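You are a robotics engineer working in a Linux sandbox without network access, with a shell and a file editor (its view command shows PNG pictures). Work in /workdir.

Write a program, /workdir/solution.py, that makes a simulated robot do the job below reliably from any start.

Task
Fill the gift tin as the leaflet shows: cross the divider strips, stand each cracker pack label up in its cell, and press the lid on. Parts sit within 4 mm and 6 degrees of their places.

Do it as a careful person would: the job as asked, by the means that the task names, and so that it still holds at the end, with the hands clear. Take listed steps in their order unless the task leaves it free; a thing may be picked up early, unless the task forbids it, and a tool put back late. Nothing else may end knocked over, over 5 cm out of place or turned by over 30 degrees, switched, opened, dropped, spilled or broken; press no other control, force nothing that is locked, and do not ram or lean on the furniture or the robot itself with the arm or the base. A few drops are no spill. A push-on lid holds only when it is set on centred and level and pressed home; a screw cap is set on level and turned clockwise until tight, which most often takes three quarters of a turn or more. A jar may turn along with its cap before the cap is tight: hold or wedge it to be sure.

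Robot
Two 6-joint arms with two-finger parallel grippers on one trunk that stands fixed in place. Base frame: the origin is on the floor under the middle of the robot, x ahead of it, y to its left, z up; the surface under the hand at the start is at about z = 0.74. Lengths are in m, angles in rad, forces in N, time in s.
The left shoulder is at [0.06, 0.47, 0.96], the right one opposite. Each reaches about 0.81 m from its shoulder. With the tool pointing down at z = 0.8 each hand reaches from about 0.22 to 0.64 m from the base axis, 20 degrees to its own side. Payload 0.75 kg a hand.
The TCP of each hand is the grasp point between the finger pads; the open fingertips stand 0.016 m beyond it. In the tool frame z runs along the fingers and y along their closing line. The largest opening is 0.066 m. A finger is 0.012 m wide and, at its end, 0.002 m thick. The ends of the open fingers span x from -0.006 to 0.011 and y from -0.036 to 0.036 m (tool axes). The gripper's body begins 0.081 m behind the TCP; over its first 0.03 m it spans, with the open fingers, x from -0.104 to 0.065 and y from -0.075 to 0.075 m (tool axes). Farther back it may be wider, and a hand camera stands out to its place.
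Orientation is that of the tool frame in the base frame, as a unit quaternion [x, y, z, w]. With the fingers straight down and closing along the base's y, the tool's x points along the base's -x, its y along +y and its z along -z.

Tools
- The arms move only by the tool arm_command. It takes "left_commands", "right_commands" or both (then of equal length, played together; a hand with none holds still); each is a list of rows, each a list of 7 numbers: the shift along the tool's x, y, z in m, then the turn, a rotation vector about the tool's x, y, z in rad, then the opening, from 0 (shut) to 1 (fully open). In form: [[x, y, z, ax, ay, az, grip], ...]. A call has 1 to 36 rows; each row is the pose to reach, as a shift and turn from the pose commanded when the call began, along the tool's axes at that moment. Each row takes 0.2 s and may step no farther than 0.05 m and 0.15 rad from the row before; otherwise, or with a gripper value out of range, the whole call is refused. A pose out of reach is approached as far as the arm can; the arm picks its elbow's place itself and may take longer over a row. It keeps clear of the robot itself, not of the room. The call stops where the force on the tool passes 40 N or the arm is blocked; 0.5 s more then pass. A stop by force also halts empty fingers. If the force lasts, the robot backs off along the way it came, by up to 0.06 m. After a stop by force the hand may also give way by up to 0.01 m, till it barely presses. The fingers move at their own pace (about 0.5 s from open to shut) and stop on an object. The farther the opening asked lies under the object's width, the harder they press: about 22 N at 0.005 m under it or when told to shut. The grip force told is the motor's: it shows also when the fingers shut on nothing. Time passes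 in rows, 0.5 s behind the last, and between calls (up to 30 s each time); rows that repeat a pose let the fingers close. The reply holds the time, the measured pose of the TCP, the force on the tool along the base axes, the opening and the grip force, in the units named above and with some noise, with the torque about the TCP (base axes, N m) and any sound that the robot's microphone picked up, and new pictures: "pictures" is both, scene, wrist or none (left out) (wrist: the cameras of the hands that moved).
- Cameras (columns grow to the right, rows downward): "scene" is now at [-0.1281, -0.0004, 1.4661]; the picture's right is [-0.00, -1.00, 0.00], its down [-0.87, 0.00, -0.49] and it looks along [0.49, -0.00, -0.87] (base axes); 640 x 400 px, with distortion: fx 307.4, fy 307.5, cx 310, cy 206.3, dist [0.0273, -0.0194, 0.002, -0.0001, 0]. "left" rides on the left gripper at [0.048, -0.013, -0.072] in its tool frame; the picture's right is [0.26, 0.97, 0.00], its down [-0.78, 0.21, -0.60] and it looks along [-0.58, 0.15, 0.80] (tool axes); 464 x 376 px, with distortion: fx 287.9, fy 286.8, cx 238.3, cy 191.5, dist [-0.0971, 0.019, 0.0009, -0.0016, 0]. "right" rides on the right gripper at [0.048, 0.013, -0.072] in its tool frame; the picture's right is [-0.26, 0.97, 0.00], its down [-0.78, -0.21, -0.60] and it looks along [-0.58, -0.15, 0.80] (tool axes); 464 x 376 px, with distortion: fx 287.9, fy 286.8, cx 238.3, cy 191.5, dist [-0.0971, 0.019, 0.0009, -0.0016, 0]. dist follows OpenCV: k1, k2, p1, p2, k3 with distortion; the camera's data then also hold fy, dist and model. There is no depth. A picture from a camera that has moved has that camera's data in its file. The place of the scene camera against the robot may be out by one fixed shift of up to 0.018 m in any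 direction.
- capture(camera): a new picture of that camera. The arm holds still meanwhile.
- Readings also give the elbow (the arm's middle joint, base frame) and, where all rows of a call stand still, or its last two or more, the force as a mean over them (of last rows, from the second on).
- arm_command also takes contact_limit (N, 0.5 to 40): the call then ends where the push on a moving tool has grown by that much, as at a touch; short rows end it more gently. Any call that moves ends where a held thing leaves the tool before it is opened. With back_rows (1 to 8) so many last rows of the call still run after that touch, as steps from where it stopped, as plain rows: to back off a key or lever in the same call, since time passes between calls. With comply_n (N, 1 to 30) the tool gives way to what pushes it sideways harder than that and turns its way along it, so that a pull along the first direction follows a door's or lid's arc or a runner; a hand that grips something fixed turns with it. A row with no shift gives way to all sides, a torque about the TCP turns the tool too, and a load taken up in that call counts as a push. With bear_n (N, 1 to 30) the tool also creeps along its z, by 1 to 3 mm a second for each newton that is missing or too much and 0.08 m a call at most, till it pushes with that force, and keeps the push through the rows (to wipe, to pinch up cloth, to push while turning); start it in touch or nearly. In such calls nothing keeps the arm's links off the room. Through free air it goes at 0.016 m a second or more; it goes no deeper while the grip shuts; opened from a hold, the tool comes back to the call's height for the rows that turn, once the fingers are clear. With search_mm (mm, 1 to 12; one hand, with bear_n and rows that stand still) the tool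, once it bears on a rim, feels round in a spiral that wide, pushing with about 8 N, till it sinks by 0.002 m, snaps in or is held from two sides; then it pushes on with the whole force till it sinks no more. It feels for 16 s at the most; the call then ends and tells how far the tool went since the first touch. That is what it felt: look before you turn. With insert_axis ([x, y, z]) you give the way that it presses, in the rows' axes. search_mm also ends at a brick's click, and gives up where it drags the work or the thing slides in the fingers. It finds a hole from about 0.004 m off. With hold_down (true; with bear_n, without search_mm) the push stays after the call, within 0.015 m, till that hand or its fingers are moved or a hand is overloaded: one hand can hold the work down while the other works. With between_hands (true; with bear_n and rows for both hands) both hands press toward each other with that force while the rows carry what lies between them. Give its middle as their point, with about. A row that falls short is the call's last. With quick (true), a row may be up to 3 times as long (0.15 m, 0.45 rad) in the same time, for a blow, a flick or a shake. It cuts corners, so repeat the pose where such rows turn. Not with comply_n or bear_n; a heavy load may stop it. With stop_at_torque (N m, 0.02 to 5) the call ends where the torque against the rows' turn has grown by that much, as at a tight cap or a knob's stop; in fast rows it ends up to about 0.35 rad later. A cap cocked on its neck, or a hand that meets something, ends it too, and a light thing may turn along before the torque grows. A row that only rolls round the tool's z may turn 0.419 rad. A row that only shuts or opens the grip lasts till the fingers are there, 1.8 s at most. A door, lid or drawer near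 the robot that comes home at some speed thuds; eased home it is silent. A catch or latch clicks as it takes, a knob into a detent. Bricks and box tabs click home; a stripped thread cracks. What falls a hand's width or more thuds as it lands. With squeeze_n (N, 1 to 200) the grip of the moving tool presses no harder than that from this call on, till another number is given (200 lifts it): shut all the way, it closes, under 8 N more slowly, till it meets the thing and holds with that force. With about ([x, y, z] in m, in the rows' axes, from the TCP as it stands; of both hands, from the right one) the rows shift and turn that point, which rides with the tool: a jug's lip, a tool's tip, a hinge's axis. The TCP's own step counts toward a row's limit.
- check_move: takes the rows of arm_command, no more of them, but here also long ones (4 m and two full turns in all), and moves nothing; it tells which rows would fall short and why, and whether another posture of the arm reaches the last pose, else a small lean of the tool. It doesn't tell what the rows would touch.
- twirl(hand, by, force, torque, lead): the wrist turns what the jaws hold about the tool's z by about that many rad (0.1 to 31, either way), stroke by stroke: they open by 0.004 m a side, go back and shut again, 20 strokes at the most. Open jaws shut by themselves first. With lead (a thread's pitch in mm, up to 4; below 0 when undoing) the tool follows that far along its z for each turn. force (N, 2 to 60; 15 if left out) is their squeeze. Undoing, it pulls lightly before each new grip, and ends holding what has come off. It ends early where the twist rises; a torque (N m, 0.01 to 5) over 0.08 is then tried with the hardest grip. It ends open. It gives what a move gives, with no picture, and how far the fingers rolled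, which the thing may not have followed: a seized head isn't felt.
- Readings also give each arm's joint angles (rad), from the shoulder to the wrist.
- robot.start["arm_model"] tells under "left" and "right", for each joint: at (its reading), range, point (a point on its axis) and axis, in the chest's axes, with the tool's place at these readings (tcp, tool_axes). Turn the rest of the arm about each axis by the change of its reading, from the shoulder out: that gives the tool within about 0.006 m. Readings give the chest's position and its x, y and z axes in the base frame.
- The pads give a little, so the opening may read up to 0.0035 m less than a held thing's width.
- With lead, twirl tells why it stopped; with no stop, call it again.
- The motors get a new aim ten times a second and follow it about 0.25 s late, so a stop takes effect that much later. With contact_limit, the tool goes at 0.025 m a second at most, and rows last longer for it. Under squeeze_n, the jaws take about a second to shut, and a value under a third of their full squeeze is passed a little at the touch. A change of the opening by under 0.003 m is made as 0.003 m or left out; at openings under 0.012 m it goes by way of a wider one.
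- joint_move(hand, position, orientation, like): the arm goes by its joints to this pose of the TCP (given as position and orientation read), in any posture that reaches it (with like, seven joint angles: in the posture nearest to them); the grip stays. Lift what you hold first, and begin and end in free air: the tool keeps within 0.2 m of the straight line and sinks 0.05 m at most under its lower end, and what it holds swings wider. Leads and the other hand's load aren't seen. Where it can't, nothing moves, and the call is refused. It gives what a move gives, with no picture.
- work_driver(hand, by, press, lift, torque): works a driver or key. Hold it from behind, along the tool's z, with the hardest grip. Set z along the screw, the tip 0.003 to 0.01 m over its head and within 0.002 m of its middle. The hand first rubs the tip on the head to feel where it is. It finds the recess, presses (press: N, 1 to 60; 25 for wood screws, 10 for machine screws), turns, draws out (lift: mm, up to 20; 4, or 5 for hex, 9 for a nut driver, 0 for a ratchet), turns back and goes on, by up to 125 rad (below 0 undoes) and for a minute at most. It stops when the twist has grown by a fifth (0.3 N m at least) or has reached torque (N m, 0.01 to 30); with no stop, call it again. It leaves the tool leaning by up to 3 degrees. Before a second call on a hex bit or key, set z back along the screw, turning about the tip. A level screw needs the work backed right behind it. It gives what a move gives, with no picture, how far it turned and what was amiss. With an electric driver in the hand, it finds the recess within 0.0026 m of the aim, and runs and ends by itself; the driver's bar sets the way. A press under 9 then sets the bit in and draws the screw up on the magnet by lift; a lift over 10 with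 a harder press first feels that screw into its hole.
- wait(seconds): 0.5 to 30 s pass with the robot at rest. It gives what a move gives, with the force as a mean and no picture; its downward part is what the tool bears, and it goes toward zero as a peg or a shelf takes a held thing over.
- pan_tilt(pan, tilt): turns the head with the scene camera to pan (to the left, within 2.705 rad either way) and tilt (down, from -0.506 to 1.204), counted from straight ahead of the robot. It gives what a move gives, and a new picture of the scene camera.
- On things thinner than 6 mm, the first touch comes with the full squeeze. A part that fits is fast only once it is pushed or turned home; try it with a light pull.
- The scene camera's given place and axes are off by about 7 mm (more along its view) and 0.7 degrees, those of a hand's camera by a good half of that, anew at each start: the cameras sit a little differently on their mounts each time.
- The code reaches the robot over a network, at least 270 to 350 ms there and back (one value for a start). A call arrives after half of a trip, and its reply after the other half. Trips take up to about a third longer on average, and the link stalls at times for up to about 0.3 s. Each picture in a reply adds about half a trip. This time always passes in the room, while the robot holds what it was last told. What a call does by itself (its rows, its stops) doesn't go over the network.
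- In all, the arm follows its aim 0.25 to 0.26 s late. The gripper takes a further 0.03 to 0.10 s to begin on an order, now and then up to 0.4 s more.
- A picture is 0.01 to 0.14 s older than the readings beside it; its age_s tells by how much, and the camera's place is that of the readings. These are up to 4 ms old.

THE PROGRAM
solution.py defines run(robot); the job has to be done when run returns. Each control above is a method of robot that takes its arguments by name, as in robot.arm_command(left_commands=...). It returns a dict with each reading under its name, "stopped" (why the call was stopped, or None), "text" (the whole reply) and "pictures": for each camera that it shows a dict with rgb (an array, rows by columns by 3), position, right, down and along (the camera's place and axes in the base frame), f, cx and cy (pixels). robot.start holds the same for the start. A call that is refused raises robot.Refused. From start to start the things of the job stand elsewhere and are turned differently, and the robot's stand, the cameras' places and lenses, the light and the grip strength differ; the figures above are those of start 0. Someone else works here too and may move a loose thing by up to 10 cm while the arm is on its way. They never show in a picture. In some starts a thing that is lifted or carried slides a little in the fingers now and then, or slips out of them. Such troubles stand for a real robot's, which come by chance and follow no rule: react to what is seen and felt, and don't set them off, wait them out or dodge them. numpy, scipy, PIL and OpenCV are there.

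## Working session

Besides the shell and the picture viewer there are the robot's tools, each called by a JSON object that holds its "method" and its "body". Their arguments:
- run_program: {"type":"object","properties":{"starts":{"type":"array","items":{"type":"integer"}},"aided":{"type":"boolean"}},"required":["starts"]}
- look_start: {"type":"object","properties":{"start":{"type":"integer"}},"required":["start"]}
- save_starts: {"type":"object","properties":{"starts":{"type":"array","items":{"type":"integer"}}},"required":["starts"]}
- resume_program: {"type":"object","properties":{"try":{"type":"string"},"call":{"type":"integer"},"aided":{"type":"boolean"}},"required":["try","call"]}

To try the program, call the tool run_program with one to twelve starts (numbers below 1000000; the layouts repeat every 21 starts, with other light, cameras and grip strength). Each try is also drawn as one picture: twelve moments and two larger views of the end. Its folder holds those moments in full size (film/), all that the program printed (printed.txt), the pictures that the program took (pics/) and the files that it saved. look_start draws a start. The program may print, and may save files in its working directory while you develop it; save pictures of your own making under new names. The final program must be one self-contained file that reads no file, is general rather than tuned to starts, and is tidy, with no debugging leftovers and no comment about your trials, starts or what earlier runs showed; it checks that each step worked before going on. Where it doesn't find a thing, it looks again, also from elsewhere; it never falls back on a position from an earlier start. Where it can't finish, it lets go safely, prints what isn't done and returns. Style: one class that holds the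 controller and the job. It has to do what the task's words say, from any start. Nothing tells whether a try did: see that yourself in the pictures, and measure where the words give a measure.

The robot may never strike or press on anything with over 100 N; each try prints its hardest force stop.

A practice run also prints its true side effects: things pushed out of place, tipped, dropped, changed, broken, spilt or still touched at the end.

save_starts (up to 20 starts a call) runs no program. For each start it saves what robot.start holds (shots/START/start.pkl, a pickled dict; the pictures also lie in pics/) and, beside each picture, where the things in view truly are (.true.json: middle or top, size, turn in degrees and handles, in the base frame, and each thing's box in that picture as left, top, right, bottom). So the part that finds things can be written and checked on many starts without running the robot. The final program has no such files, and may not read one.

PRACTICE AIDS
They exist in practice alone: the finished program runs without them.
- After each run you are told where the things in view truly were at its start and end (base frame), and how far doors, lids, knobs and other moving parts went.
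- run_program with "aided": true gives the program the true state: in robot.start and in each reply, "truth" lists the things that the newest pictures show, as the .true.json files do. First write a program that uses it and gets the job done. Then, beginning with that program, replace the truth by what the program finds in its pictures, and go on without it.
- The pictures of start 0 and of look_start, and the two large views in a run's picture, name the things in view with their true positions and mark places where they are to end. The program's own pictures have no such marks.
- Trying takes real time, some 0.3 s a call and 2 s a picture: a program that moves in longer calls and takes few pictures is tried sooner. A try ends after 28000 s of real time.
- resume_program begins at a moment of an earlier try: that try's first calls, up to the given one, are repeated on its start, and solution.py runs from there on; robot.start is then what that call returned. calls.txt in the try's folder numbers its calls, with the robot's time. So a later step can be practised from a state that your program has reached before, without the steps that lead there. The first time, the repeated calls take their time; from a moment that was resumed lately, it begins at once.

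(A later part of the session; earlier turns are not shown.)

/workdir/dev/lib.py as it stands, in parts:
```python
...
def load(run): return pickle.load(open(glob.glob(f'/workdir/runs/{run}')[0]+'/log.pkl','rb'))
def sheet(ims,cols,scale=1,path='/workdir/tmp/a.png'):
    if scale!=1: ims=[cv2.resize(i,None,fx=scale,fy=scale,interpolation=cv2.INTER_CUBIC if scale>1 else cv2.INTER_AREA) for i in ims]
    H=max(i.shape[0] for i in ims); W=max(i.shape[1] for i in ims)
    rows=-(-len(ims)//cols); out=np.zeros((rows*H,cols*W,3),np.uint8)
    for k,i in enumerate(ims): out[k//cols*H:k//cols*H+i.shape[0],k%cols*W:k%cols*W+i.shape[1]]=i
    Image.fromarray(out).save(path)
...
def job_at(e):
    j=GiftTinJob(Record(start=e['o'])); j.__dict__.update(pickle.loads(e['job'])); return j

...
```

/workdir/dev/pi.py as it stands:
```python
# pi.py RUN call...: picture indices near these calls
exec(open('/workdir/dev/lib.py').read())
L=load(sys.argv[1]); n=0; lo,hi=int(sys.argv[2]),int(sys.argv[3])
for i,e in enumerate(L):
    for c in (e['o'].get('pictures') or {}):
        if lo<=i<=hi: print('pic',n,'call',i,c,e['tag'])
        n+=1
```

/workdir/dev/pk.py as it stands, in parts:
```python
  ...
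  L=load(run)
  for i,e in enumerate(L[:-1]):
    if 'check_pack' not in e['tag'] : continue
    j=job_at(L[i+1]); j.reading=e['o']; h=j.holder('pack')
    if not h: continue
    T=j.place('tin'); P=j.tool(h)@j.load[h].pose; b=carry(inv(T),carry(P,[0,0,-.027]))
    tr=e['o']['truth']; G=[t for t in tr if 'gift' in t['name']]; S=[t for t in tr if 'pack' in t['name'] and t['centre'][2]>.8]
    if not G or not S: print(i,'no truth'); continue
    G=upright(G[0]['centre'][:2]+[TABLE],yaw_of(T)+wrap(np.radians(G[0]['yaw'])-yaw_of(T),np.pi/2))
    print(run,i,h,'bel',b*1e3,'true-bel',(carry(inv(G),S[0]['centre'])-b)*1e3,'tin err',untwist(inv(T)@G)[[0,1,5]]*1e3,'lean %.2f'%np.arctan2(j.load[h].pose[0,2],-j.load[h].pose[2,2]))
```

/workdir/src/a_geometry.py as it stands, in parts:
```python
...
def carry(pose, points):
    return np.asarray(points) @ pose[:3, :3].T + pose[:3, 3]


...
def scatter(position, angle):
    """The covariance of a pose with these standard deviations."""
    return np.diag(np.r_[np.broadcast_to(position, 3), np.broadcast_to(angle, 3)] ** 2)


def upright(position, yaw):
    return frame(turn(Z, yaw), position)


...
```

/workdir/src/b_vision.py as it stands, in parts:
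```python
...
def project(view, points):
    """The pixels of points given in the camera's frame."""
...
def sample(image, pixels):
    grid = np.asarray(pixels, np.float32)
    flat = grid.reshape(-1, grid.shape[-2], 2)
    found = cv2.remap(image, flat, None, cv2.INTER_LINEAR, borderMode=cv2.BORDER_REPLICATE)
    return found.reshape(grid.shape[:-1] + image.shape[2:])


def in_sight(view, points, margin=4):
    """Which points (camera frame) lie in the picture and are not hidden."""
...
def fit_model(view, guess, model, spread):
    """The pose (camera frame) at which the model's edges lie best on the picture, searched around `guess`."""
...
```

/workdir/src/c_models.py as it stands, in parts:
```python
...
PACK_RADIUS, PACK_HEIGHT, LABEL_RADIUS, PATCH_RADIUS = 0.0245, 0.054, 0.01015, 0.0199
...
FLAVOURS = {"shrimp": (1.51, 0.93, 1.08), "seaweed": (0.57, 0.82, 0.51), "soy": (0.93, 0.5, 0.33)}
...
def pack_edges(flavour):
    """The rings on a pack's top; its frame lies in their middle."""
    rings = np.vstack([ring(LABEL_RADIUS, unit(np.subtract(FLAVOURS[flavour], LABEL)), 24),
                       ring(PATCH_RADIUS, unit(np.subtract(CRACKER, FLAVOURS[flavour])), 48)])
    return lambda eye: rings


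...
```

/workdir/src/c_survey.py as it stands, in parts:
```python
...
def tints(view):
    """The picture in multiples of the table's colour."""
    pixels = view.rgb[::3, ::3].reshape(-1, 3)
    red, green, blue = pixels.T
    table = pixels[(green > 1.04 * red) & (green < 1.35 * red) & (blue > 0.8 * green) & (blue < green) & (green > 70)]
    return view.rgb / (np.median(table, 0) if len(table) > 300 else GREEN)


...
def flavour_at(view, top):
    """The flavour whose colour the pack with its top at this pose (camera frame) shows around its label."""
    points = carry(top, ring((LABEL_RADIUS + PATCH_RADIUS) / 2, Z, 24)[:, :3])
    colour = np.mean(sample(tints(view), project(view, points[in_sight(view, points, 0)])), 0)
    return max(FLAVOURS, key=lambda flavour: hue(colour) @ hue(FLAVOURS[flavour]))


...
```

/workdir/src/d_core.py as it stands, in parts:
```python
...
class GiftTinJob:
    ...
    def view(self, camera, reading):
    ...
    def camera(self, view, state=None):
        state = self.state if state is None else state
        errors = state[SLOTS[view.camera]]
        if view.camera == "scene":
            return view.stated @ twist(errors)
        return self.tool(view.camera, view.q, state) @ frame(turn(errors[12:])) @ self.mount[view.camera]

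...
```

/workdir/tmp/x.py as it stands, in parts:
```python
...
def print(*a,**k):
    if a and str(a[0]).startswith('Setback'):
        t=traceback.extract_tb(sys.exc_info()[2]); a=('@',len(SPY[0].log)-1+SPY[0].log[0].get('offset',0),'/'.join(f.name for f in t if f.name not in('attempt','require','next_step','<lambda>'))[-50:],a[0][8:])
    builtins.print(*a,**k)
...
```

{"method": "run_program", "body": {"starts": [100,101,102,103,104,105,106,107,108,109], "aided": true}}

```text
start 100: the program ran to its end; ended at 1577 s after 504 calls; force stops 0; side effects: none; picture: runs/041_start100/film.png
truly, at the start (base frame, m): gift tin middle [0.515, 0.143, 0.772], turned -87.0 degrees; divider strip middle [0.411, -0.009, 0.765], turned 11.0 degrees; divider strip middle [0.417, -0.042, 0.765], turned 11.0 degrees; divider strip middle [0.424, -0.075, 0.765], turned 11.0 degrees; divider strip middle [0.431, -0.108, 0.765], turned 11.0 degrees; seaweed cracker pack middle [0.262, 0.151, 0.767], turned 26.0 degrees; soy cracker pack middle [0.519, 0.349, 0.767], turned -128.0 degrees; soy cracker pack middle [0.568, 0.522, 0.767], turned -141.0 degrees; soy cracker pack middle [0.615, 0.303, 0.767], turned 45.0 degrees; seaweed cracker pack middle [0.658, 0.165, 0.767], turned 2.0 degrees; shrimp cracker pack middle [0.255, 0.482, 0.767], turned -74.0 degrees; seaweed cracker pack middle [0.464, 0.476, 0.767], turned -3.0 degrees; seaweed cracker pack middle [0.343, 0.086, 0.767], turned 116.0 degrees; soy cracker pack middle [0.678, 0.464, 0.767], turned 143.0 degrees; tin lid middle [0.594, -0.286, 0.794], turned -53.0 degrees; strip rack middle [0.421, -0.059, 0.749], turned -79.0 degrees
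truly, at the end (base frame, m): gift tin middle [0.309, 0.094, 0.772], turned -67.0 degrees; tin lid middle [0.309, 0.094, 0.799], turned 23.0 degrees; scorched heating bar middle [0.53, 0.605, 0.758], turned 0.0 degrees; bar rest middle [0.53, 0.605, 0.746], turned 0.0 degrees; thumb nut middle [0.48, 0.762, 0.817], turned -90.0 degrees; lid block middle [0.594, -0.286, 0.77], turned -53.0 degrees
@ 251 set_pack/take_pack  a seaweed pack isn't where it was.
The tin is filled and closed.
packs 9 worst [ 1.3 -1.   0. ]
calls 505 pics 88

start 101: the program ran to its end; ended at 1525 s after 498 calls; force stops 0; side effects: none; picture: runs/041_start101/film.png
truly, at the start (base frame, m): gift tin middle [0.481, -0.042, 0.772], turned -89.0 degrees; divider strip middle [0.563, -0.185, 0.765], turned -19.0 degrees; divider strip middle [0.552, -0.218, 0.765], turned -19.0 degrees; divider strip middle [0.541, -0.25, 0.765], turned -19.0 degrees; divider strip middle [0.53, -0.282, 0.765], turned -19.0 degrees; seaweed cracker pack middle [0.482, 0.156, 0.767], turned 37.0 degrees; soy cracker pack middle [0.262, 0.138, 0.767], turned -76.0 degrees; soy cracker pack middle [0.706, 0.207, 0.767], turned -112.0 degrees; soy cracker pack middle [0.272, -0.053, 0.767], turned -55.0 degrees; seaweed cracker pack middle [0.4, 0.336, 0.767], turned -89.0 degrees; shrimp cracker pack middle [0.582, 0.215, 0.767], turned 19.0 degrees; seaweed cracker pack middle [0.653, -0.071, 0.767], turned -24.0 degrees; seaweed cracker pack middle [0.624, 0.111, 0.767], turned 117.0 degrees; soy cracker pack middle [0.552, 0.32, 0.767], turned 17.0 degrees; tin lid middle [0.453, -0.446, 0.794], turned -86.0 degrees; strip rack middle [0.547, -0.234, 0.749], turned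 -109.0 degrees
truly, at the end (base frame, m): gift tin middle [0.291, 0.008, 0.772], turned -91.0 degrees; tin lid middle [0.291, 0.008, 0.8], turned -91.0 degrees; thumb nut middle [0.48, 0.562, 0.817], turned -90.0 degrees; lid block middle [0.453, -0.446, 0.77], turned -86.0 degrees; new heating bar middle [0.48, 0.68, 0.801], turned -90.0 degrees; scorched heating bar middle [0.53, 0.405, 0.758], turned 0.0 degrees; bar rest middle [0.53, 0.405, 0.746], turned 0.0 degrees; press bar middle [0.599, 0.68, 0.908], turned to 100.0 degrees (shut 0.0, open 100.0)
truly, parts that move: press bar turns from 0 (shut) to 100 (open) degrees: 100 at the start, 100 to 100 on the way, 100 at the end
!! 26 set_aside/take_pack/glide stopped in row 9 (left hand): the held thing left the tool; the commanded pose is now the measured one []
@ 26 bring_tin/set_aside/take_pack/glide  the left arm was stopped.
@ 278 set_pack/take_pack  a seaweed pack isn't where it was.
The tin is filled and closed.
packs 9 worst [ 1.7 -1.   0. ]
calls 499 pics 96

start 102: the program ran to its end; ended at 1373 s after 425 calls; force stops 0; side effects: none; picture: runs/041_start102/film.png
truly, at the start (base frame, m): gift tin middle [0.51, 0.03, 0.772], turned -90.0 degrees; divider strip middle [0.534, -0.098, 0.765], turned -6.0 degrees; divider strip middle [0.53, -0.131, 0.765], turned -6.0 degrees; divider strip middle [0.527, -0.165, 0.765], turned -6.0 degrees; divider strip middle [0.523, -0.199, 0.765], turned -6.0 degrees; seaweed cracker pack middle [0.302, 0.214, 0.767], turned 163.0 degrees; soy cracker pack middle [0.435, 0.186, 0.767], turned 94.0 degrees; soy cracker pack middle [0.64, 0.401, 0.767], turned 67.0 degrees; soy cracker pack middle [0.526, 0.27,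 0.767], turned 141.0 degrees; seaweed cracker pack middle [0.352, 0.334, 0.767], turned 68.0 degrees; shrimp cracker pack middle [0.51, 0.391, 0.767], turned 123.0 degrees; seaweed cracker pack middle [0.616, 0.17, 0.767], turned 131.0 degrees; seaweed cracker pack middle [0.431, 0.331, 0.767], turned 82.0 degrees; soy cracker pack middle [0.675, 0.048, 0.767], turned -87.0 degrees; tin lid middle [0.569, -0.35, 0.794], turned -109.0 degrees; strip rack middle [0.529, -0.148, 0.749], turned -96.0 degrees
truly, at the end (base frame, m): gift tin middle [0.296, 0.013, 0.772], turned -91.0 degrees; tin lid middle [0.296, 0.013, 0.799], turned -91.0 degrees; thumb nut middle [0.48, 0.662, 0.817], turned -90.0 degrees; scorched heating bar middle [0.53, 0.505, 0.758], turned 0.0 degrees; bar rest middle [0.53, 0.505, 0.746], turned 0.0 degrees; lid block middle [0.569, -0.35, 0.77], turned -109.0 degrees; new heating bar middle [0.48, 0.78, 0.801], turned -90.0 degrees
The tin is filled and closed.
packs 9 worst [ 1.4 -1.   0. ]
calls 426 pics 79

start 103: the program ran to its end; ended at 1451 s after 481 calls; force stops 0; side effects: none; picture: runs/041_start103/film.png
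truly, at the start (base frame, m): gift tin middle [0.51, -0.02, 0.772], turned -90.0 degrees; divider strip middle [0.513, -0.157, 0.765], turned 18.0 degrees; divider strip middle [0.523, -0.19, 0.765], turned 18.0 degrees; divider strip middle [0.534, -0.222, 0.765], turned 18.0 degrees; divider strip middle [0.544, -0.255, 0.765], turned 18.0 degrees; seaweed cracker pack middle [0.465, 0.354, 0.767], turned 105.0 degrees; soy cracker pack middle [0.288, 0.164, 0.767], turned -21.0 degrees; soy cracker pack middle [0.515, 0.235, 0.767], turned -84.0 degrees; soy cracker pack middle [0.548, 0.161, 0.767], turned -3.0 degrees; seaweed cracker pack middle [0.364, 0.311, 0.767], turned -116.0 degrees; shrimp cracker pack middle [0.426, 0.12, 0.767], turned 101.0 degrees; seaweed cracker pack middle [0.664, -0.046, 0.767], turned -4.0 degrees; seaweed cracker pack middle [0.685, 0.254, 0.767], turned -5.0 degrees; soy cracker pack middle [0.639, 0.377, 0.767], turned -3.0 degrees; tin lid middle [0.48, -0.451, 0.794], turned -121.0 degrees
truly, at the end (base frame, m): gift tin middle [0.288, 0.01, 0.772], turned -91.0 degrees; tin lid middle [0.288, 0.01, 0.799], turned -91.0 degrees; thumb nut middle [0.48, 0.612, 0.817], turned -90.0 degrees; lid block middle [0.48, -0.451, 0.77], turned -121.0 degrees; scorched heating bar middle [0.53, 0.455, 0.758], turned 0.0 degrees; bar rest middle [0.53, 0.455, 0.746], turned 0.0 degrees; new heating bar middle [0.48, 0.73, 0.801], turned -90.0 degrees; press bar middle [0.599, 0.73, 0.908], turned to 100.0 degrees (shut 0.0, open 100.0)
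truly, parts that move: press bar turns from 0 (shut) to 100 (open) degrees: 100 at the start, 100 to 100 on the way, 100 at the end
The tin is filled and closed.
packs 9 worst [ 2. -1.  0.]
calls 482 pics 81

start 104: the program ran to its end; ended at 1434 s after 423 calls; force stops 0; side effects: none; picture: runs/041_start104/film.png
truly, at the start (base frame, m): gift tin middle [0.496, -0.065, 0.772], turned 88.0 degrees; divider strip middle [0.48, -0.249, 0.765], turned -18.0 degrees; divider strip middle [0.469, -0.282, 0.765], turned -18.0 degrees; divider strip middle [0.459, -0.314, 0.765], turned -18.0 degrees; divider strip middle [0.449, -0.347, 0.765], turned -18.0 degrees; seaweed cracker pack middle [0.653, 0.014, 0.767], turned 80.0 degrees; soy cracker pack middle [0.339, -0.023, 0.767], turned -77.0 degrees; soy cracker pack middle [0.299, 0.106, 0.767], turned 37.0 degrees; soy cracker pack middle [0.333, -0.211, 0.767], turned 86.0 degrees; seaweed cracker pack middle [0.47, 0.088, 0.767], turned 158.0 degrees; shrimp cracker pack middle [0.425, 0.194, 0.767], turned 175.0 degrees; seaweed cracker pack middle [0.736, 0.253, 0.767], turned 162.0 degrees; seaweed cracker pack middle [0.562, 0.085, 0.767], turned -136.0 degrees; soy cracker pack middle [0.475, 0.327, 0.767], turned 105.0 degrees; tin lid middle [0.569, -0.49, 0.794], turned -89.0 degrees; strip rack middle [0.464, -0.298, 0.749], turned -108.0 degrees
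truly, at the end (base frame, m): gift tin middle [0.301, 0.01, 0.772], turned 89.0 degrees; divider strip middle [0.272, 0.011, 0.761], turned 89.0 degrees; divider strip middle [0.33, 0.01, 0.761], turned 89.0 degrees; divider strip middle [0.301, -0.018, 0.761], turned -1.0 degrees; divider strip middle [0.302, 0.04, 0.761], turned -1.0 degrees; seaweed cracker pack middle [0.653, 0.014, 0.767], turned 80.0 degrees; soy cracker pack middle [0.284, 0.388, 0.767], turned 77.0 degrees; soy cracker pack middle [0.313, 0.297, 0.767], turned -172.0 degrees; soy cracker pack middle [0.333, -0.211, 0.767], turned 86.0 degrees; seaweed cracker pack middle [0.553, 0.238, 0.767], turned -89.0 degrees; shrimp cracker pack middle [0.382, 0.133, 0.765], turned 179.0 degrees; seaweed cracker pack middle [0.736, 0.253, 0.767], turned 162.0 degrees; seaweed cracker pack middle [0.562, 0.085, 0.767], turned -136.0 degrees; soy cracker pack middle [0.475, 0.327, 0.767], turned 105.0 degrees; tin lid middle [0.569, -0.49, 0.794], turned -89.0 degrees; thumb nut middle [0.48, 0.562, 0.817], turned -90.0 degrees
!! 60 set_aside/take_pack/glide stopped in row 11 (left hand): the held thing left the tool; the commanded pose is now the measured one []
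@ 60 bring_tin/set_aside/take_pack/glide  the left arm was stopped.
!! 269 set_pack/lower_pack/swing stopped in row 9 (left hand): the held thing left the tool; the commanded pose is now the measured one []
@ 269 set_pack/lower_pack/swing  the left arm was stopped.
@ 298 set_pack  no shrimp pack can be seen.
@ 325 set_pack  no shrimp pack can be seen.
@ 345 set_pack/take_pack  a shrimp pack isn't where it was.
@ 372 set_pack  no shrimp pack can be seen.
@ 398 set_pack  no shrimp pack can be seen.
Not done: a shrimp pack, a seaweed pack, a seaweed pack, a seaweed pack, a seaweed pack, a soy pack, a soy pack, a soy pack, a soy pack, laying the lid on, pressing the lid home.
calls 424 pics 102

start 105: the program ran to its end; ended at 1417 s after 465 calls; force stops 0; side effects: none; picture: runs/041_start105/film.png
truly, at the start (base frame, m): gift tin middle [0.523, 0.014, 0.772], turned -88.0 degrees; divider strip middle [0.521, -0.118, 0.765], turned -2.0 degrees; divider strip middle [0.52, -0.152, 0.765], turned -2.0 degrees; divider strip middle [0.519, -0.186, 0.765], turned -2.0 degrees; divider strip middle [0.518, -0.22, 0.765], turned -2.0 degrees; seaweed cracker pack middle [0.294, 0.079, 0.767], turned 13.0 degrees; soy cracker pack middle [0.354, 0.173, 0.767], turned 73.0 degrees; soy cracker pack middle [0.353, 0.442, 0.767], turned 82.0 degrees; soy cracker pack middle [0.378, 0.025, 0.767], turned -82.0 degrees; seaweed cracker pack middle [0.298, 0.286, 0.767], turned -118.0 degrees; shrimp cracker pack middle [0.72, 0.401, 0.767], turned 162.0 degrees; seaweed cracker pack middle [0.552, 0.174, 0.767], turned 128.0 degrees; seaweed cracker pack middle [0.678, 0.287, 0.767], turned 52.0 degrees; soy cracker pack middle [0.439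, 0.199, 0.767], turned 114.0 degrees; tin lid middle [0.387, -0.365, 0.794], turned -115.0 degrees; strip rack middle [0.519, -0.169, 0.749], turned -92.0 degrees
truly, at the end (base frame, m): gift tin middle [0.297, 0.006, 0.772], turned -90.0 degrees; tin lid middle [0.297, 0.006, 0.799], turned -90.0 degrees; lid block middle [0.387, -0.365, 0.77], turned -115.0 degrees; thumb nut middle [0.48, 0.662, 0.817], turned -90.0 degrees; scorched heating bar middle [0.53, 0.505, 0.758], turned 0.0 degrees; bar rest middle [0.53, 0.505, 0.746], turned 0.0 degrees; new heating bar middle [0.48, 0.78, 0.801], turned -90.0 degrees
The tin is filled and closed.
packs 9 worst [ 1.6 -1.   0. ]
calls 466 pics 81

start 106: the program ran to its end; ended at 1432 s after 466 calls; force stops 0; side effects: none; picture: runs/041_start106/film.png
truly, at the start (base frame, m): gift tin middle [0.515, 0.04, 0.772], turned -89.0 degrees; divider strip middle [0.544, -0.11, 0.765], turned 2.0 degrees; divider strip middle [0.546, -0.144, 0.765], turned 2.0 degrees; divider strip middle [0.547, -0.178, 0.765], turned 2.0 degrees; divider strip middle [0.549, -0.212, 0.765], turned 2.0 degrees; seaweed cracker pack middle [0.653, -0.056, 0.767], turned 89.0 degrees; soy cracker pack middle [0.416, 0.275, 0.767], turned 15.0 degrees; soy cracker pack middle [0.634, 0.273, 0.767], turned 88.0 degrees; soy cracker pack middle [0.35, 0.149, 0.767], turned -107.0 degrees; seaweed cracker pack middle [0.546, 0.376, 0.767], turned -170.0 degrees; shrimp cracker pack middle [0.556, 0.292, 0.767], turned -139.0 degrees; seaweed cracker pack middle [0.564, 0.182, 0.767], turned -69.0 degrees; seaweed cracker pack middle [0.478, 0.193, 0.767], turned -167.0 degrees; soy cracker pack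 middle [0.654, 0.357, 0.767], turned -47.0 degrees; tin lid middle [0.427, -0.349, 0.794], turned -87.0 degrees; strip rack middle [0.546, -0.161, 0.749], turned -88.0 degrees
truly, at the end (base frame, m): gift tin middle [0.293, 0.007, 0.772], turned -92.0 degrees; tin lid middle [0.293, 0.007, 0.799], turned -92.0 degrees; lid block middle [0.427, -0.349, 0.77], turned -87.0 degrees; thumb nut middle [0.48, 0.662, 0.817], turned -90.0 degrees; scorched heating bar middle [0.53, 0.505, 0.758], turned 0.0 degrees; bar rest middle [0.53, 0.505, 0.746], turned 0.0 degrees; new heating bar middle [0.48, 0.78, 0.801], turned -90.0 degrees
The tin is filled and closed.
packs 9 worst [ 2.4 -1.   0. ]
calls 467 pics 81

start 107: the program ran to its end; ended at 1717 s after 564 calls; force stops 0; side effects: none; picture: runs/041_start107/film.png
truly, at the start (base frame, m): gift tin middle [0.484, 0.036, 0.772], turned -90.0 degrees; divider strip middle [0.502, -0.088, 0.765], turned 2.0 degrees; divider strip middle [0.503, -0.122, 0.765], turned 2.0 degrees; divider strip middle [0.504, -0.156, 0.765], turned 2.0 degrees; divider strip middle [0.505, -0.19, 0.765], turned 2.0 degrees; seaweed cracker pack middle [0.456, 0.184, 0.767], turned -112.0 degrees; soy cracker pack middle [0.708, 0.364, 0.767], turned 105.0 degrees; soy cracker pack middle [0.472, 0.326, 0.767], turned 49.0 degrees; soy cracker pack middle [0.658, 0.177, 0.767], turned -7.0 degrees; seaweed cracker pack middle [0.311, 0.073, 0.767], turned -179.0 degrees; shrimp cracker pack middle [0.609, 0.356, 0.767], turned 104.0 degrees; seaweed cracker pack middle [0.572, 0.182, 0.767], turned -167.0 degrees; seaweed cracker pack middle [0.643, 0.281, 0.767], turned -175.0 degrees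; soy cracker pack middle [0.365, 0.238, 0.767], turned 138.0 degrees; tin lid middle [0.517, -0.34, 0.794], turned -82.0 degrees; strip rack middle [0.503, -0.139, 0.749], turned -88.0 degrees
truly, at the end (base frame, m): gift tin middle [0.294, 0.008, 0.772], turned -91.0 degrees; tin lid middle [0.294, 0.008, 0.799], turned -1.0 degrees; thumb nut middle [0.48, 0.662, 0.817], turned -90.0 degrees; scorched heating bar middle [0.53, 0.505, 0.758], turned 0.0 degrees; lid block middle [0.517, -0.34, 0.77], turned -82.0 degrees; bar rest middle [0.53, 0.505, 0.746], turned 0.0 degrees; new heating bar middle [0.48, 0.78, 0.801], turned -90.0 degrees
@ 321 set_pack/take_pack  a seaweed pack isn't where it was.
!! 365 set_pack/take_pack/glide stopped in row 10 (left hand): the held thing left the tool; the commanded pose is now the measured one []
@ 365 set_pack/take_pack/glide  the left arm was stopped.
!! 415 set_pack/take_pack/glide stopped in row 8 (left hand): the held thing left the tool; the commanded pose is now the measured one []
@ 415 set_pack/take_pack/glide  the left arm was stopped.
The tin is filled and closed.
packs 9 worst [ 1.9 -1.   0. ]
calls 565 pics 106

start 108: the program ran to its end; ended at 1512 s after 493 calls; force stops 0; side effects: none; picture: runs/041_start108/film.png
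truly, at the start (base frame, m): gift tin middle [0.51, -0.07, 0.772], turned -90.0 degrees; divider strip middle [0.427, -0.237, 0.765], turned -1.0 degrees; divider strip middle [0.427, -0.271, 0.765], turned -1.0 degrees; divider strip middle [0.426, -0.305, 0.765], turned -1.0 degrees; divider strip middle [0.425, -0.339, 0.765], turned -1.0 degrees; seaweed cracker pack middle [0.478, 0.191, 0.767], turned -2.0 degrees; soy cracker pack middle [0.409, 0.274, 0.767], turned -112.0 degrees; soy cracker pack middle [0.335, -0.027, 0.767], turned 130.0 degrees; soy cracker pack middle [0.626, -0.221, 0.767], turned -98.0 degrees; seaweed cracker pack middle [0.378, 0.131, 0.767], turned 151.0 degrees; shrimp cracker pack middle [0.748, 0.263, 0.767], turned -170.0 degrees; seaweed cracker pack middle [0.625, 0.085, 0.767], turned -106.0 degrees; seaweed cracker pack middle [0.578, 0.208, 0.767], turned 135.0 degrees; soy cracker pack middle [0.672, 0.173, 0.767], turned 175.0 degrees; tin lid middle [0.426, -0.494, 0.794], turned -69.0 degrees; strip rack middle [0.426, -0.288, 0.749], turned -91.0 degrees
truly, at the end (base frame, m): gift tin middle [0.291, 0.009, 0.772], turned -91.0 degrees; tin lid middle [0.291, 0.009, 0.799], turned 89.0 degrees; lid block middle [0.426, -0.494, 0.77], turned -69.0 degrees; thumb nut middle [0.48, 0.562, 0.817], turned -90.0 degrees; new heating bar middle [0.48, 0.68, 0.801], turned -90.0 degrees; strip rack middle [0.426, -0.289, 0.749], turned -91.0 degrees; scorched heating bar middle [0.53, 0.405, 0.758], turned 0.0 degrees; bar rest middle [0.53, 0.405, 0.746], turned 0.0 degrees; press bar middle [0.599, 0.68, 0.908], turned to 100.0 degrees (shut 0.0, open 100.0)
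truly, parts that move: press bar turns from 0 (shut) to 100 (open) degrees: 100 at the start, 100 to 100 on the way, 100 at the end
The tin is filled and closed.
packs 9 worst [ 2.6 -1.   0. ]
calls 494 pics 85

start 109: the program ran to its end; ended at 1561 s after 521 calls; force stops 0; side effects: none; picture: runs/041_start109/film.png
truly, at the start (base frame, m): gift tin middle [0.555, -0.091, 0.772], turned -89.0 degrees; divider strip middle [0.557, -0.22, 0.765], turned 1.0 degrees; divider strip middle [0.558, -0.254, 0.765], turned 1.0 degrees; divider strip middle [0.559, -0.288, 0.765], turned 1.0 degrees; divider strip middle [0.56, -0.322, 0.765], turned 1.0 degrees; seaweed cracker pack middle [0.224, -0.001, 0.767], turned -74.0 degrees; soy cracker pack middle [0.271, 0.289, 0.767], turned -143.0 degrees; soy cracker pack middle [0.414, 0.092, 0.767], turned -52.0 degrees; soy cracker pack middle [0.496, 0.074, 0.767], turned -12.0 degrees; seaweed cracker pack middle [0.374, 0.182, 0.767], turned -163.0 degrees; shrimp cracker pack middle [0.524, 0.313, 0.767], turned 69.0 degrees; seaweed cracker pack middle [0.576, 0.088, 0.767], turned 153.0 degrees; seaweed cracker pack middle [0.533, 0.195, 0.767], turned 176.0 degrees; soy cracker pack middle [0.711, 0.193, 0.767], turned -9.0 degrees; tin lid middle [0.489, -0.478, 0.794], turned -100.0 degrees; scorched heating bar middle [0.53, 0.405, 0.758], turned 0.0 degrees
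truly, at the end (base frame, m): gift tin middle [0.301, 0.008, 0.772], turned -91.0 degrees; tin lid middle [0.301, 0.008, 0.8], turned -91.0 degrees; thumb nut middle [0.48, 0.562, 0.817], turned -90.0 degrees; lid block middle [0.489, -0.478, 0.77], turned -100.0 degrees; new heating bar middle [0.48, 0.68, 0.801], turned -90.0 degrees; scorched heating bar middle [0.53, 0.405, 0.758], turned 0.0 degrees; bar rest middle [0.53, 0.405, 0.746], turned 0.0 degrees; press bar middle [0.599, 0.68, 0.908], turned to 100.0 degrees (shut 0.0, open 100.0); strip rack middle [0.559, -0.271, 0.749], turned -89.0 degrees
truly, parts that move: press bar turns from 0 (shut) to 100 (open) degrees: 100 at the start, 100 to 100 on the way, 100 at the end
@ 43 bring_tin/set_aside/take_pack  a soy pack isn't where it was.
The tin is filled and closed.
packs 9 worst [ 1.5 -1.   0. ]
calls 522 pics 91
```

```bash
cd /workdir; cat dev/vv.py; python3 dev/pi.py 041_start104 262 345 | tr '\n' ';'; python3 - <<'EOF'
exec(open('/workdir/dev/lib.py').read())
L=load('041_start104')
for i in range(262,300):
    if L[i]['o'].get('pictures'): print(i,[t for t in L[i]['o']['truth'] if 'shrimp' in t['name']])
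EOF
```

```text
# vv.py cols scale RUN:call[,call] ...
exec(open('/workdir/dev/lib.py').read())
ims=[]
for a in sys.argv[3:]:
    r,cs=a.split(':'); L=load(r); off=L[0].get('offset',0)
    for c in cs.split(','):
        for cam,p in L[int(c)-off]['o']['pictures'].items():
            im=p['rgb'].copy(); cv2.putText(im,f'{r} {c} {cam}',(3,12),0,0.4,(255,0,0),1); ims.append(im)
sheet(ims,int(sys.argv[1]),float(sys.argv[2]))
pic 46 call 263 left next_step/set_pack/take_pack;pic 47 call 265 left next_step/set_pack/take_pack;pic 48 call 274 scene look_over;pic 49 call 276 left look_over/study_tin;pic 50 call 279 left look_over/study_tin;pic 51 call 282 right look_over/study_tin;pic 52 call 285 right look_over/study_tin;pic 53 call 288 left look_over/spot_packs/overviews;pic 54 call 291 right look_over/spot_packs/overviews;pic 55 call 294 left look_over/spot_packs/overviews;pic 56 call 297 right look_over/spot_packs/overviews;pic 57 call 299 scene look_over;pic 58 call 301 left look_over/study_tin;pic 59 call 304 left look_over/study_tin;pic 60 call 307 right look_over/study_tin;pic 61 call 310 right look_over/study_tin;pic 62 call 314 left look_over/spot_packs/overviews;pic 63 call 318 right look_over/spot_packs/overviews;pic 64 call 321 left look_over/spot_packs/overviews;pic 65 call 324 right look_over/spot_packs/overviews;pic 66 call 326 scene look_over;pic 67 call 328 left look_over/study_tin;pic 68 call 330 left look_over/study_tin;pic 69 call 333 right look_over/study_tin;pic 70 call 335 right look_over/study_tin;pic 71 call 338 left look_over/spot_packs/overviews;pic 72 call 341 left next_step/set_pack/take_pack;pic 73 call 343 left next_step/set_pack/take_pack;pic 74 call 345 left next_step/set_pack/take_pack;263 [{'name': 'shrimp cracker pack', 'centre': [0.425, 0.194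, 0.767], 'size': [0.049, 0.049, 0.054], 'yaw': 175.0, 'tilt': 0, 'foot_top_z': [0.74, 0.794]}]
265 [{'name': 'shrimp cracker pack', 'centre': [0.425, 0.194, 0.767], 'size': [0.049, 0.049, 0.054], 'yaw': 175.0, 'tilt': 0, 'foot_top_z': [0.74, 0.794]}]
274 [{'name': 'shrimp cracker pack', 'centre': [0.382, 0.133, 0.765], 'size': [0.049, 0.049, 0.054], 'yaw': 179.0, 'tilt': 90, 'foot_top_z': [0.733, 0.796]}]
276 [{'name': 'shrimp cracker pack', 'centre': [0.382, 0.133, 0.765], 'size': [0.049, 0.049, 0.054], 'yaw': 179.0, 'tilt': 90, 'foot_top_z': [0.733, 0.796]}]
279 [{'name': 'shrimp cracker pack', 'centre': [0.382, 0.133, 0.765], 'size': [0.049, 0.049, 0.054], 'yaw': 179.0, 'tilt': 90, 'foot_top_z': [0.733, 0.796]}]
282 [{'name': 'shrimp cracker pack', 'centre': [0.382, 0.133, 0.765], 'size': [0.049, 0.049, 0.054], 'yaw': 179.0, 'tilt': 90, 'foot_top_z': [0.733, 0.796]}]
285 [{'name': 'shrimp cracker pack', 'centre': [0.382, 0.133, 0.765], 'size': [0.049, 0.049, 0.054], 'yaw': 179.0, 'tilt': 90, 'foot_top_z': [0.733, 0.796]}]
288 [{'name': 'shrimp cracker pack', 'centre': [0.382, 0.133, 0.765], 'size': [0.049, 0.049, 0.054], 'yaw': 179.0, 'tilt': 90, 'foot_top_z': [0.733, 0.796]}]
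291 [{'name': 'shrimp cracker pack', 'centre': [0.382, 0.133, 0.765], 'size': [0.049, 0.049, 0.054], 'yaw': 179.0, 'tilt': 90, 'foot_top_z': [0.733, 0.796]}]
294 [{'name': 'shrimp cracker pack', 'centre': [0.382, 0.133, 0.765], 'size': [0.049, 0.049, 0.054], 'yaw': 179.0, 'tilt': 90, 'foot_top_z': [0.733, 0.796]}]
297 [{'name': 'shrimp cracker pack', 'centre': [0.382, 0.133, 0.765], 'size': [0.049, 0.049, 0.054], 'yaw': 179.0, 'tilt': 90, 'foot_top_z': [0.733, 0.796]}]
299 [{'name': 'shrimp cracker pack', 'centre': [0.382, 0.133, 0.765], 'size': [0.049, 0.049, 0.054], 'yaw': 179.0, 'tilt': 90, 'foot_top_z': [0.733, 0.796]}]
```

```bash
cd /workdir && python3 dev/vv.py 3 1 041_start104:274,276,279,282,288,294
```

```text
(no output)
```

View /workdir/tmp/a.png

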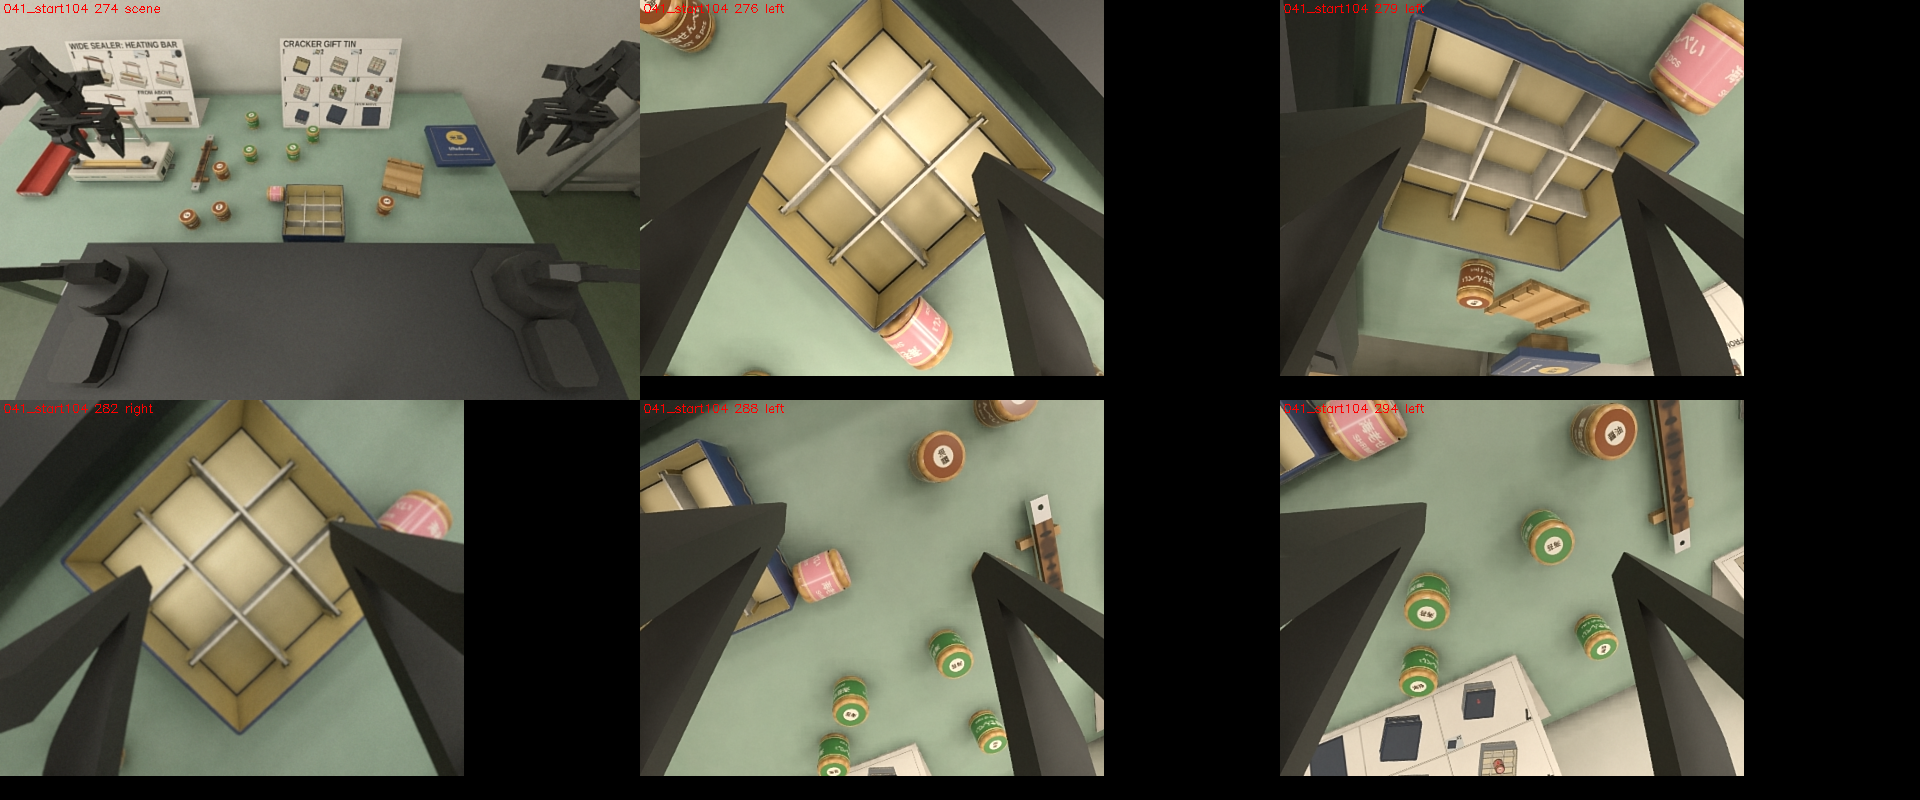

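```bash
cd /workdir && python3 - <<'EOF'
exec(open('/workdir/dev/lib.py').read())
L=load('041_start104'); ims=[]
for c,(x,y) in ((276,(280,320)),(279,(410,60)),(288,(180,175)),(294,(90,50)),(288,(300,58)),(294,(147,200)),(279,(197,283)),(274,(272,195))):
    p=list(L[c]['o']['pictures'].values())[0]['rgb']; r=55 if c!=274 else 28
    ims.append(cv2.resize(p[max(0,y-r):y+r,max(0,x-r):x+r],(400,400),interpolation=cv2.INTER_CUBIC))
sheet(ims,4)
EOF
```

```text
(no output)
```

View /workdir/tmp/a.png

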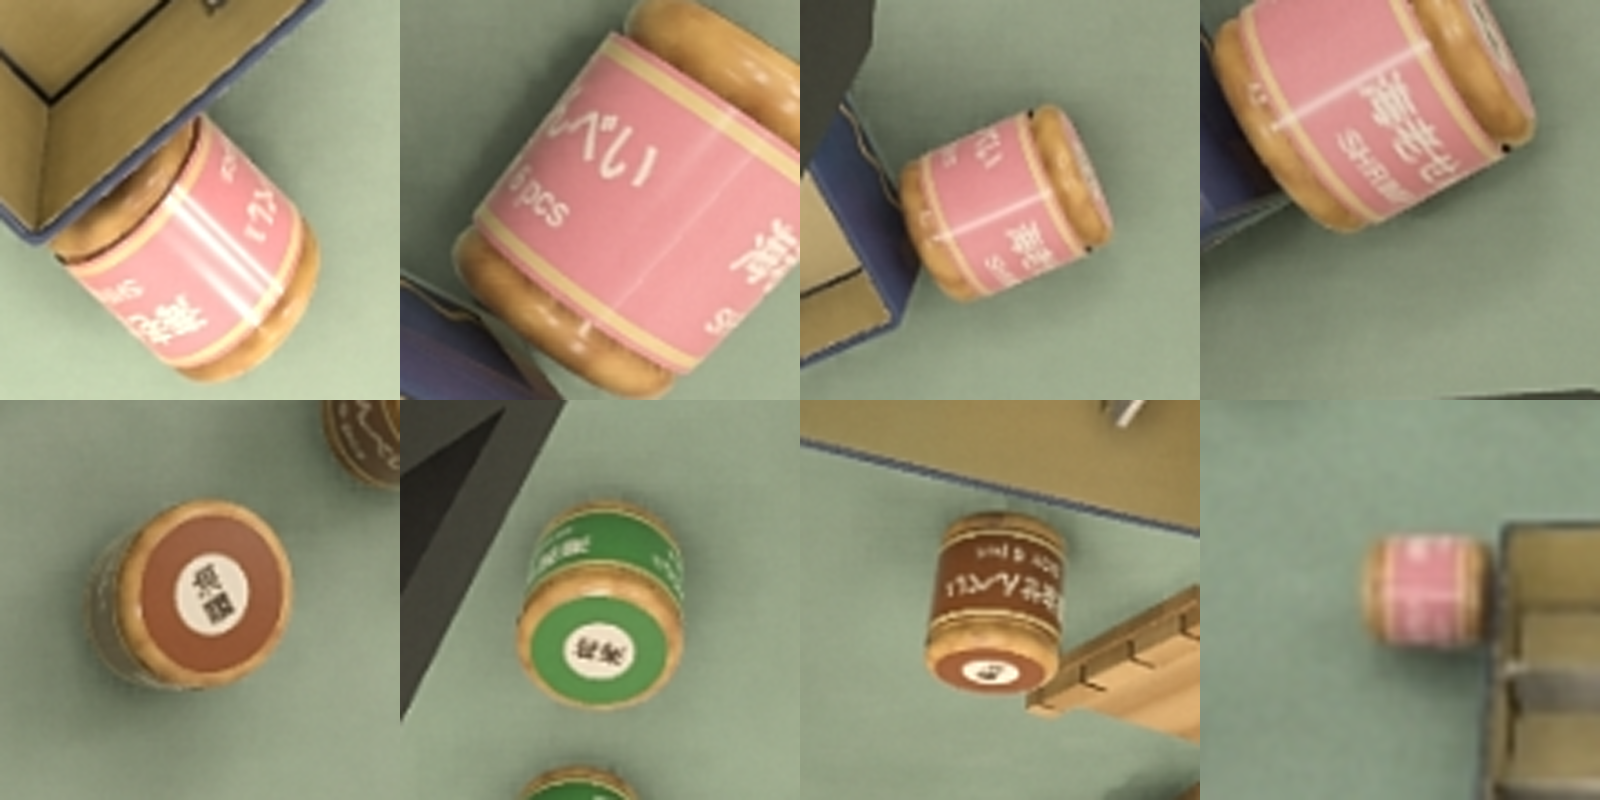

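```bash
cd /workdir && cat > tmp/unwrap.py <<'EOF'
exec(open('/workdir/dev/lib.py').read())
# side profile colours of standing packs, from fitted sightings
prof={f:[] for f in FLAVOURS}; tops={f:[] for f in FLAVOURS}
zs=np.arange(1,54,2.)/1000; rs=np.arange(1,25,1.5)/1000
for run in ('041_start100','041_start103','041_start105','041_start107','041_start108','040_start22','040_start31','040_start55'):
    L=load(run); N=pickle.load(open(f'/workdir/runs/{run}/notes.pkl','rb'))
    for i,tag,name,cam,what,f,d in N:
        if what=='pack' and f and L[i]['o'].get('pictures'):
            j=job_at(L[i+1]); j.reading=L[i]['o']; v=j.view(cam,L[i]['o']); C=j.camera(v); P=C@f.pose; T=inv(C)@upright(P[:3,3],0); eye=inv(T)[:3,3]; fl=flavour_at(v,T)
            a=np.arctan2(eye[1],eye[0])+np.linspace(-.5,.5,9); t=tints(v)
            if norm(eye[:2])>.07:
                pts=carry(T,np.array([[[PACK_RADIUS*np.cos(b),PACK_RADIUS*np.sin(b),-z] for b in a] for z in zs]))
                if in_sight(v,pts).all(): prof[fl].append(np.median(sample(t,project(v,pts)),1))
            pts=carry(T,np.array([[[r*np.cos(b),r*np.sin(b),0] for b in np.arange(12)*.52] for r in rs]))
            if in_sight(v,pts).all(): tops[fl].append(np.median(sample(t,project(v,pts)),1))
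for fl in FLAVOURS:
    A=np.array(prof[fl]); print(fl,len(A))
    if not len(A): continue
    print(' R/G',np.median(A[...,0]/A[...,1],0)); print(' B/G',np.median(A[...,2]/A[...,1],0))
    for nm,B in (('band',A[:,9:19]),('crack',A[:,2:4]),('patch',np.array(tops[fl])[:,8:12]),('label',np.array(tops[fl])[:,4:6])):
        B=B.reshape(-1,3); print('  ',nm,np.median(B,0),'R/G',np.percentile(B[:,0]/B[:,1],[5,50,95]),'B/G',np.percentile(B[:,2]/B[:,1],[5,50,95]),'G',np.percentile(B[:,1],[5,50,95]))
EOF
python3 tmp/unwrap.py
```

```text
shrimp 0
seaweed 0
soy 1
 R/G [1.44 1.42 1.45 1.47 1.37 1.31 1.28 1.28 1.31 1.32 1.33 1.31 1.28 1.28 1.3  1.29 1.29 1.29 1.3  1.3  1.23 1.22 1.22 1.18 1.12 1.07 1.02]
 B/G [0.67 0.67 0.6  0.58 0.72 0.83 0.83 0.82 0.86 0.87 0.87 0.89 0.89 0.89 0.87 0.87 0.87 0.87 0.85 0.84 0.84 0.83 0.84 0.88 0.9  0.94 0.97]
   band [0.76 0.59 0.51] R/G [1.28 1.29 1.32] B/G [0.86 0.87 0.89] G [0.58 0.59 0.59]
   crack [0.71 0.49 0.29] R/G [1.45 1.46 1.47] B/G [0.58 0.59 0.6 ] G [0.46 0.49 0.52]
   patch [0.91 0.47 0.3 ] R/G [1.56 1.97 2.12] B/G [0.51 0.64 0.92] G [0.39 0.47 0.62]
   label [1.49 1.28 1.32] R/G [1.14 1.17 1.19] B/G [1.01 1.02 1.04] G [1.14 1.28 1.41]
```

```bash
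cd /workdir && python3 - <<'EOF'
s=open('tmp/unwrap.py').read()
a=s.index("    for i,tag,name"); b=s.index("            a=np.arctan2")
s=s[:a]+'''    for i,e in enumerate(L[:-1]):
      for cam in (e['o'].get('pictures') or {}):
        if cam=='scene' or i<10 or i%2: continue
        j=job_at(L[i+1]); j.reading=e['o']; v=j.view(cam,e['o']); C=j.camera(v)
        for t in e['o']['truth']:
            if 'pack' not in t['name'] or t['tilt'] or abs(t['centre'][2]-.767)>.001: continue
            fl=t['name'].split()[0]; T=inv(C)@upright([*t['centre'][:2],.794],0); eye=inv(T)[:3,3]
            if not(.6<norm(eye[:2])/eye[2]<1.6 and norm(eye)<.3 and in_sight(v,T[:3,3],30)): continue
            f=fit_model(v,T,pack_edges(fl),scatter([.005,.005,.002],[.01,.01,.001]))
            if not f or f.share<.8: continue
            T=f.pose; eye=inv(T)[:3,3]
'''+s[b:]
open('tmp/unwrap.py','w').write(s)
EOF
python3 tmp/unwrap.py
```

```text
shrimp 0
seaweed 5
 R/G [1.42 1.44 1.46 1.43 1.27 1.11 0.95 0.68 0.63 0.72 0.83 0.91 0.88 0.69 0.69 0.7  0.86 0.92 0.86 0.76 0.91 1.11 1.26 1.3  1.27 1.12 1.06]
 B/G [0.71 0.64 0.63 0.58 0.6  0.74 0.69 0.56 0.58 0.69 0.77 0.84 0.81 0.73 0.66 0.66 0.79 0.85 0.76 0.66 0.67 0.75 0.68 0.69 0.72 0.87 0.95]
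   band [0.42 0.6  0.4 ] R/G [0.6  0.79 1.09] B/G [0.58 0.75 1.08] G [0.44 0.6  0.81]
   crack [0.8  0.57 0.33] R/G [1.41 1.46 1.5 ] B/G [0.55 0.6  0.64] G [0.36 0.57 0.65]
   patch [0.65 0.89 0.6 ] R/G [0.64 0.76 0.8 ] B/G [0.56 0.71 0.74] G [0.75 0.89 1.12]
   label [1.58 1.38 1.43] R/G [1.11 1.16 1.18] B/G [1.02 1.04 1.07] G [1.21 1.38 1.63]
soy 26
 R/G [1.45 1.46 1.46 1.52 1.46 1.28 1.39 1.61 1.59 1.39 1.28 1.31 1.3  1.41 1.52 1.52 1.43 1.41 1.42 1.49 1.35 1.28 1.37 1.34 1.23 1.08 1.  ]
 B/G [0.67 0.64 0.64 0.59 0.63 0.79 0.72 0.67 0.71 0.81 0.88 0.86 0.85 0.8  0.74 0.74 0.81 0.81 0.77 0.72 0.73 0.77 0.68 0.71 0.77 0.9  0.96]
   band [0.65 0.43 0.35] R/G [1.06 1.41 1.72] B/G [0.69 0.8  0.93] G [0.33 0.43 0.81]
   crack [0.74 0.49 0.3 ] R/G [1.41 1.49 1.59] B/G [0.57 0.62 0.68] G [0.33 0.49 0.63]
   patch [1.02 0.61 0.51] R/G [1.51 1.64 1.82] B/G [0.73 0.85 0.96] G [0.51 0.61 0.74]
   label [1.61 1.37 1.42] R/G [1.14 1.17 1.2 ] B/G [1.01 1.03 1.06] G [1.15 1.37 1.46]
```

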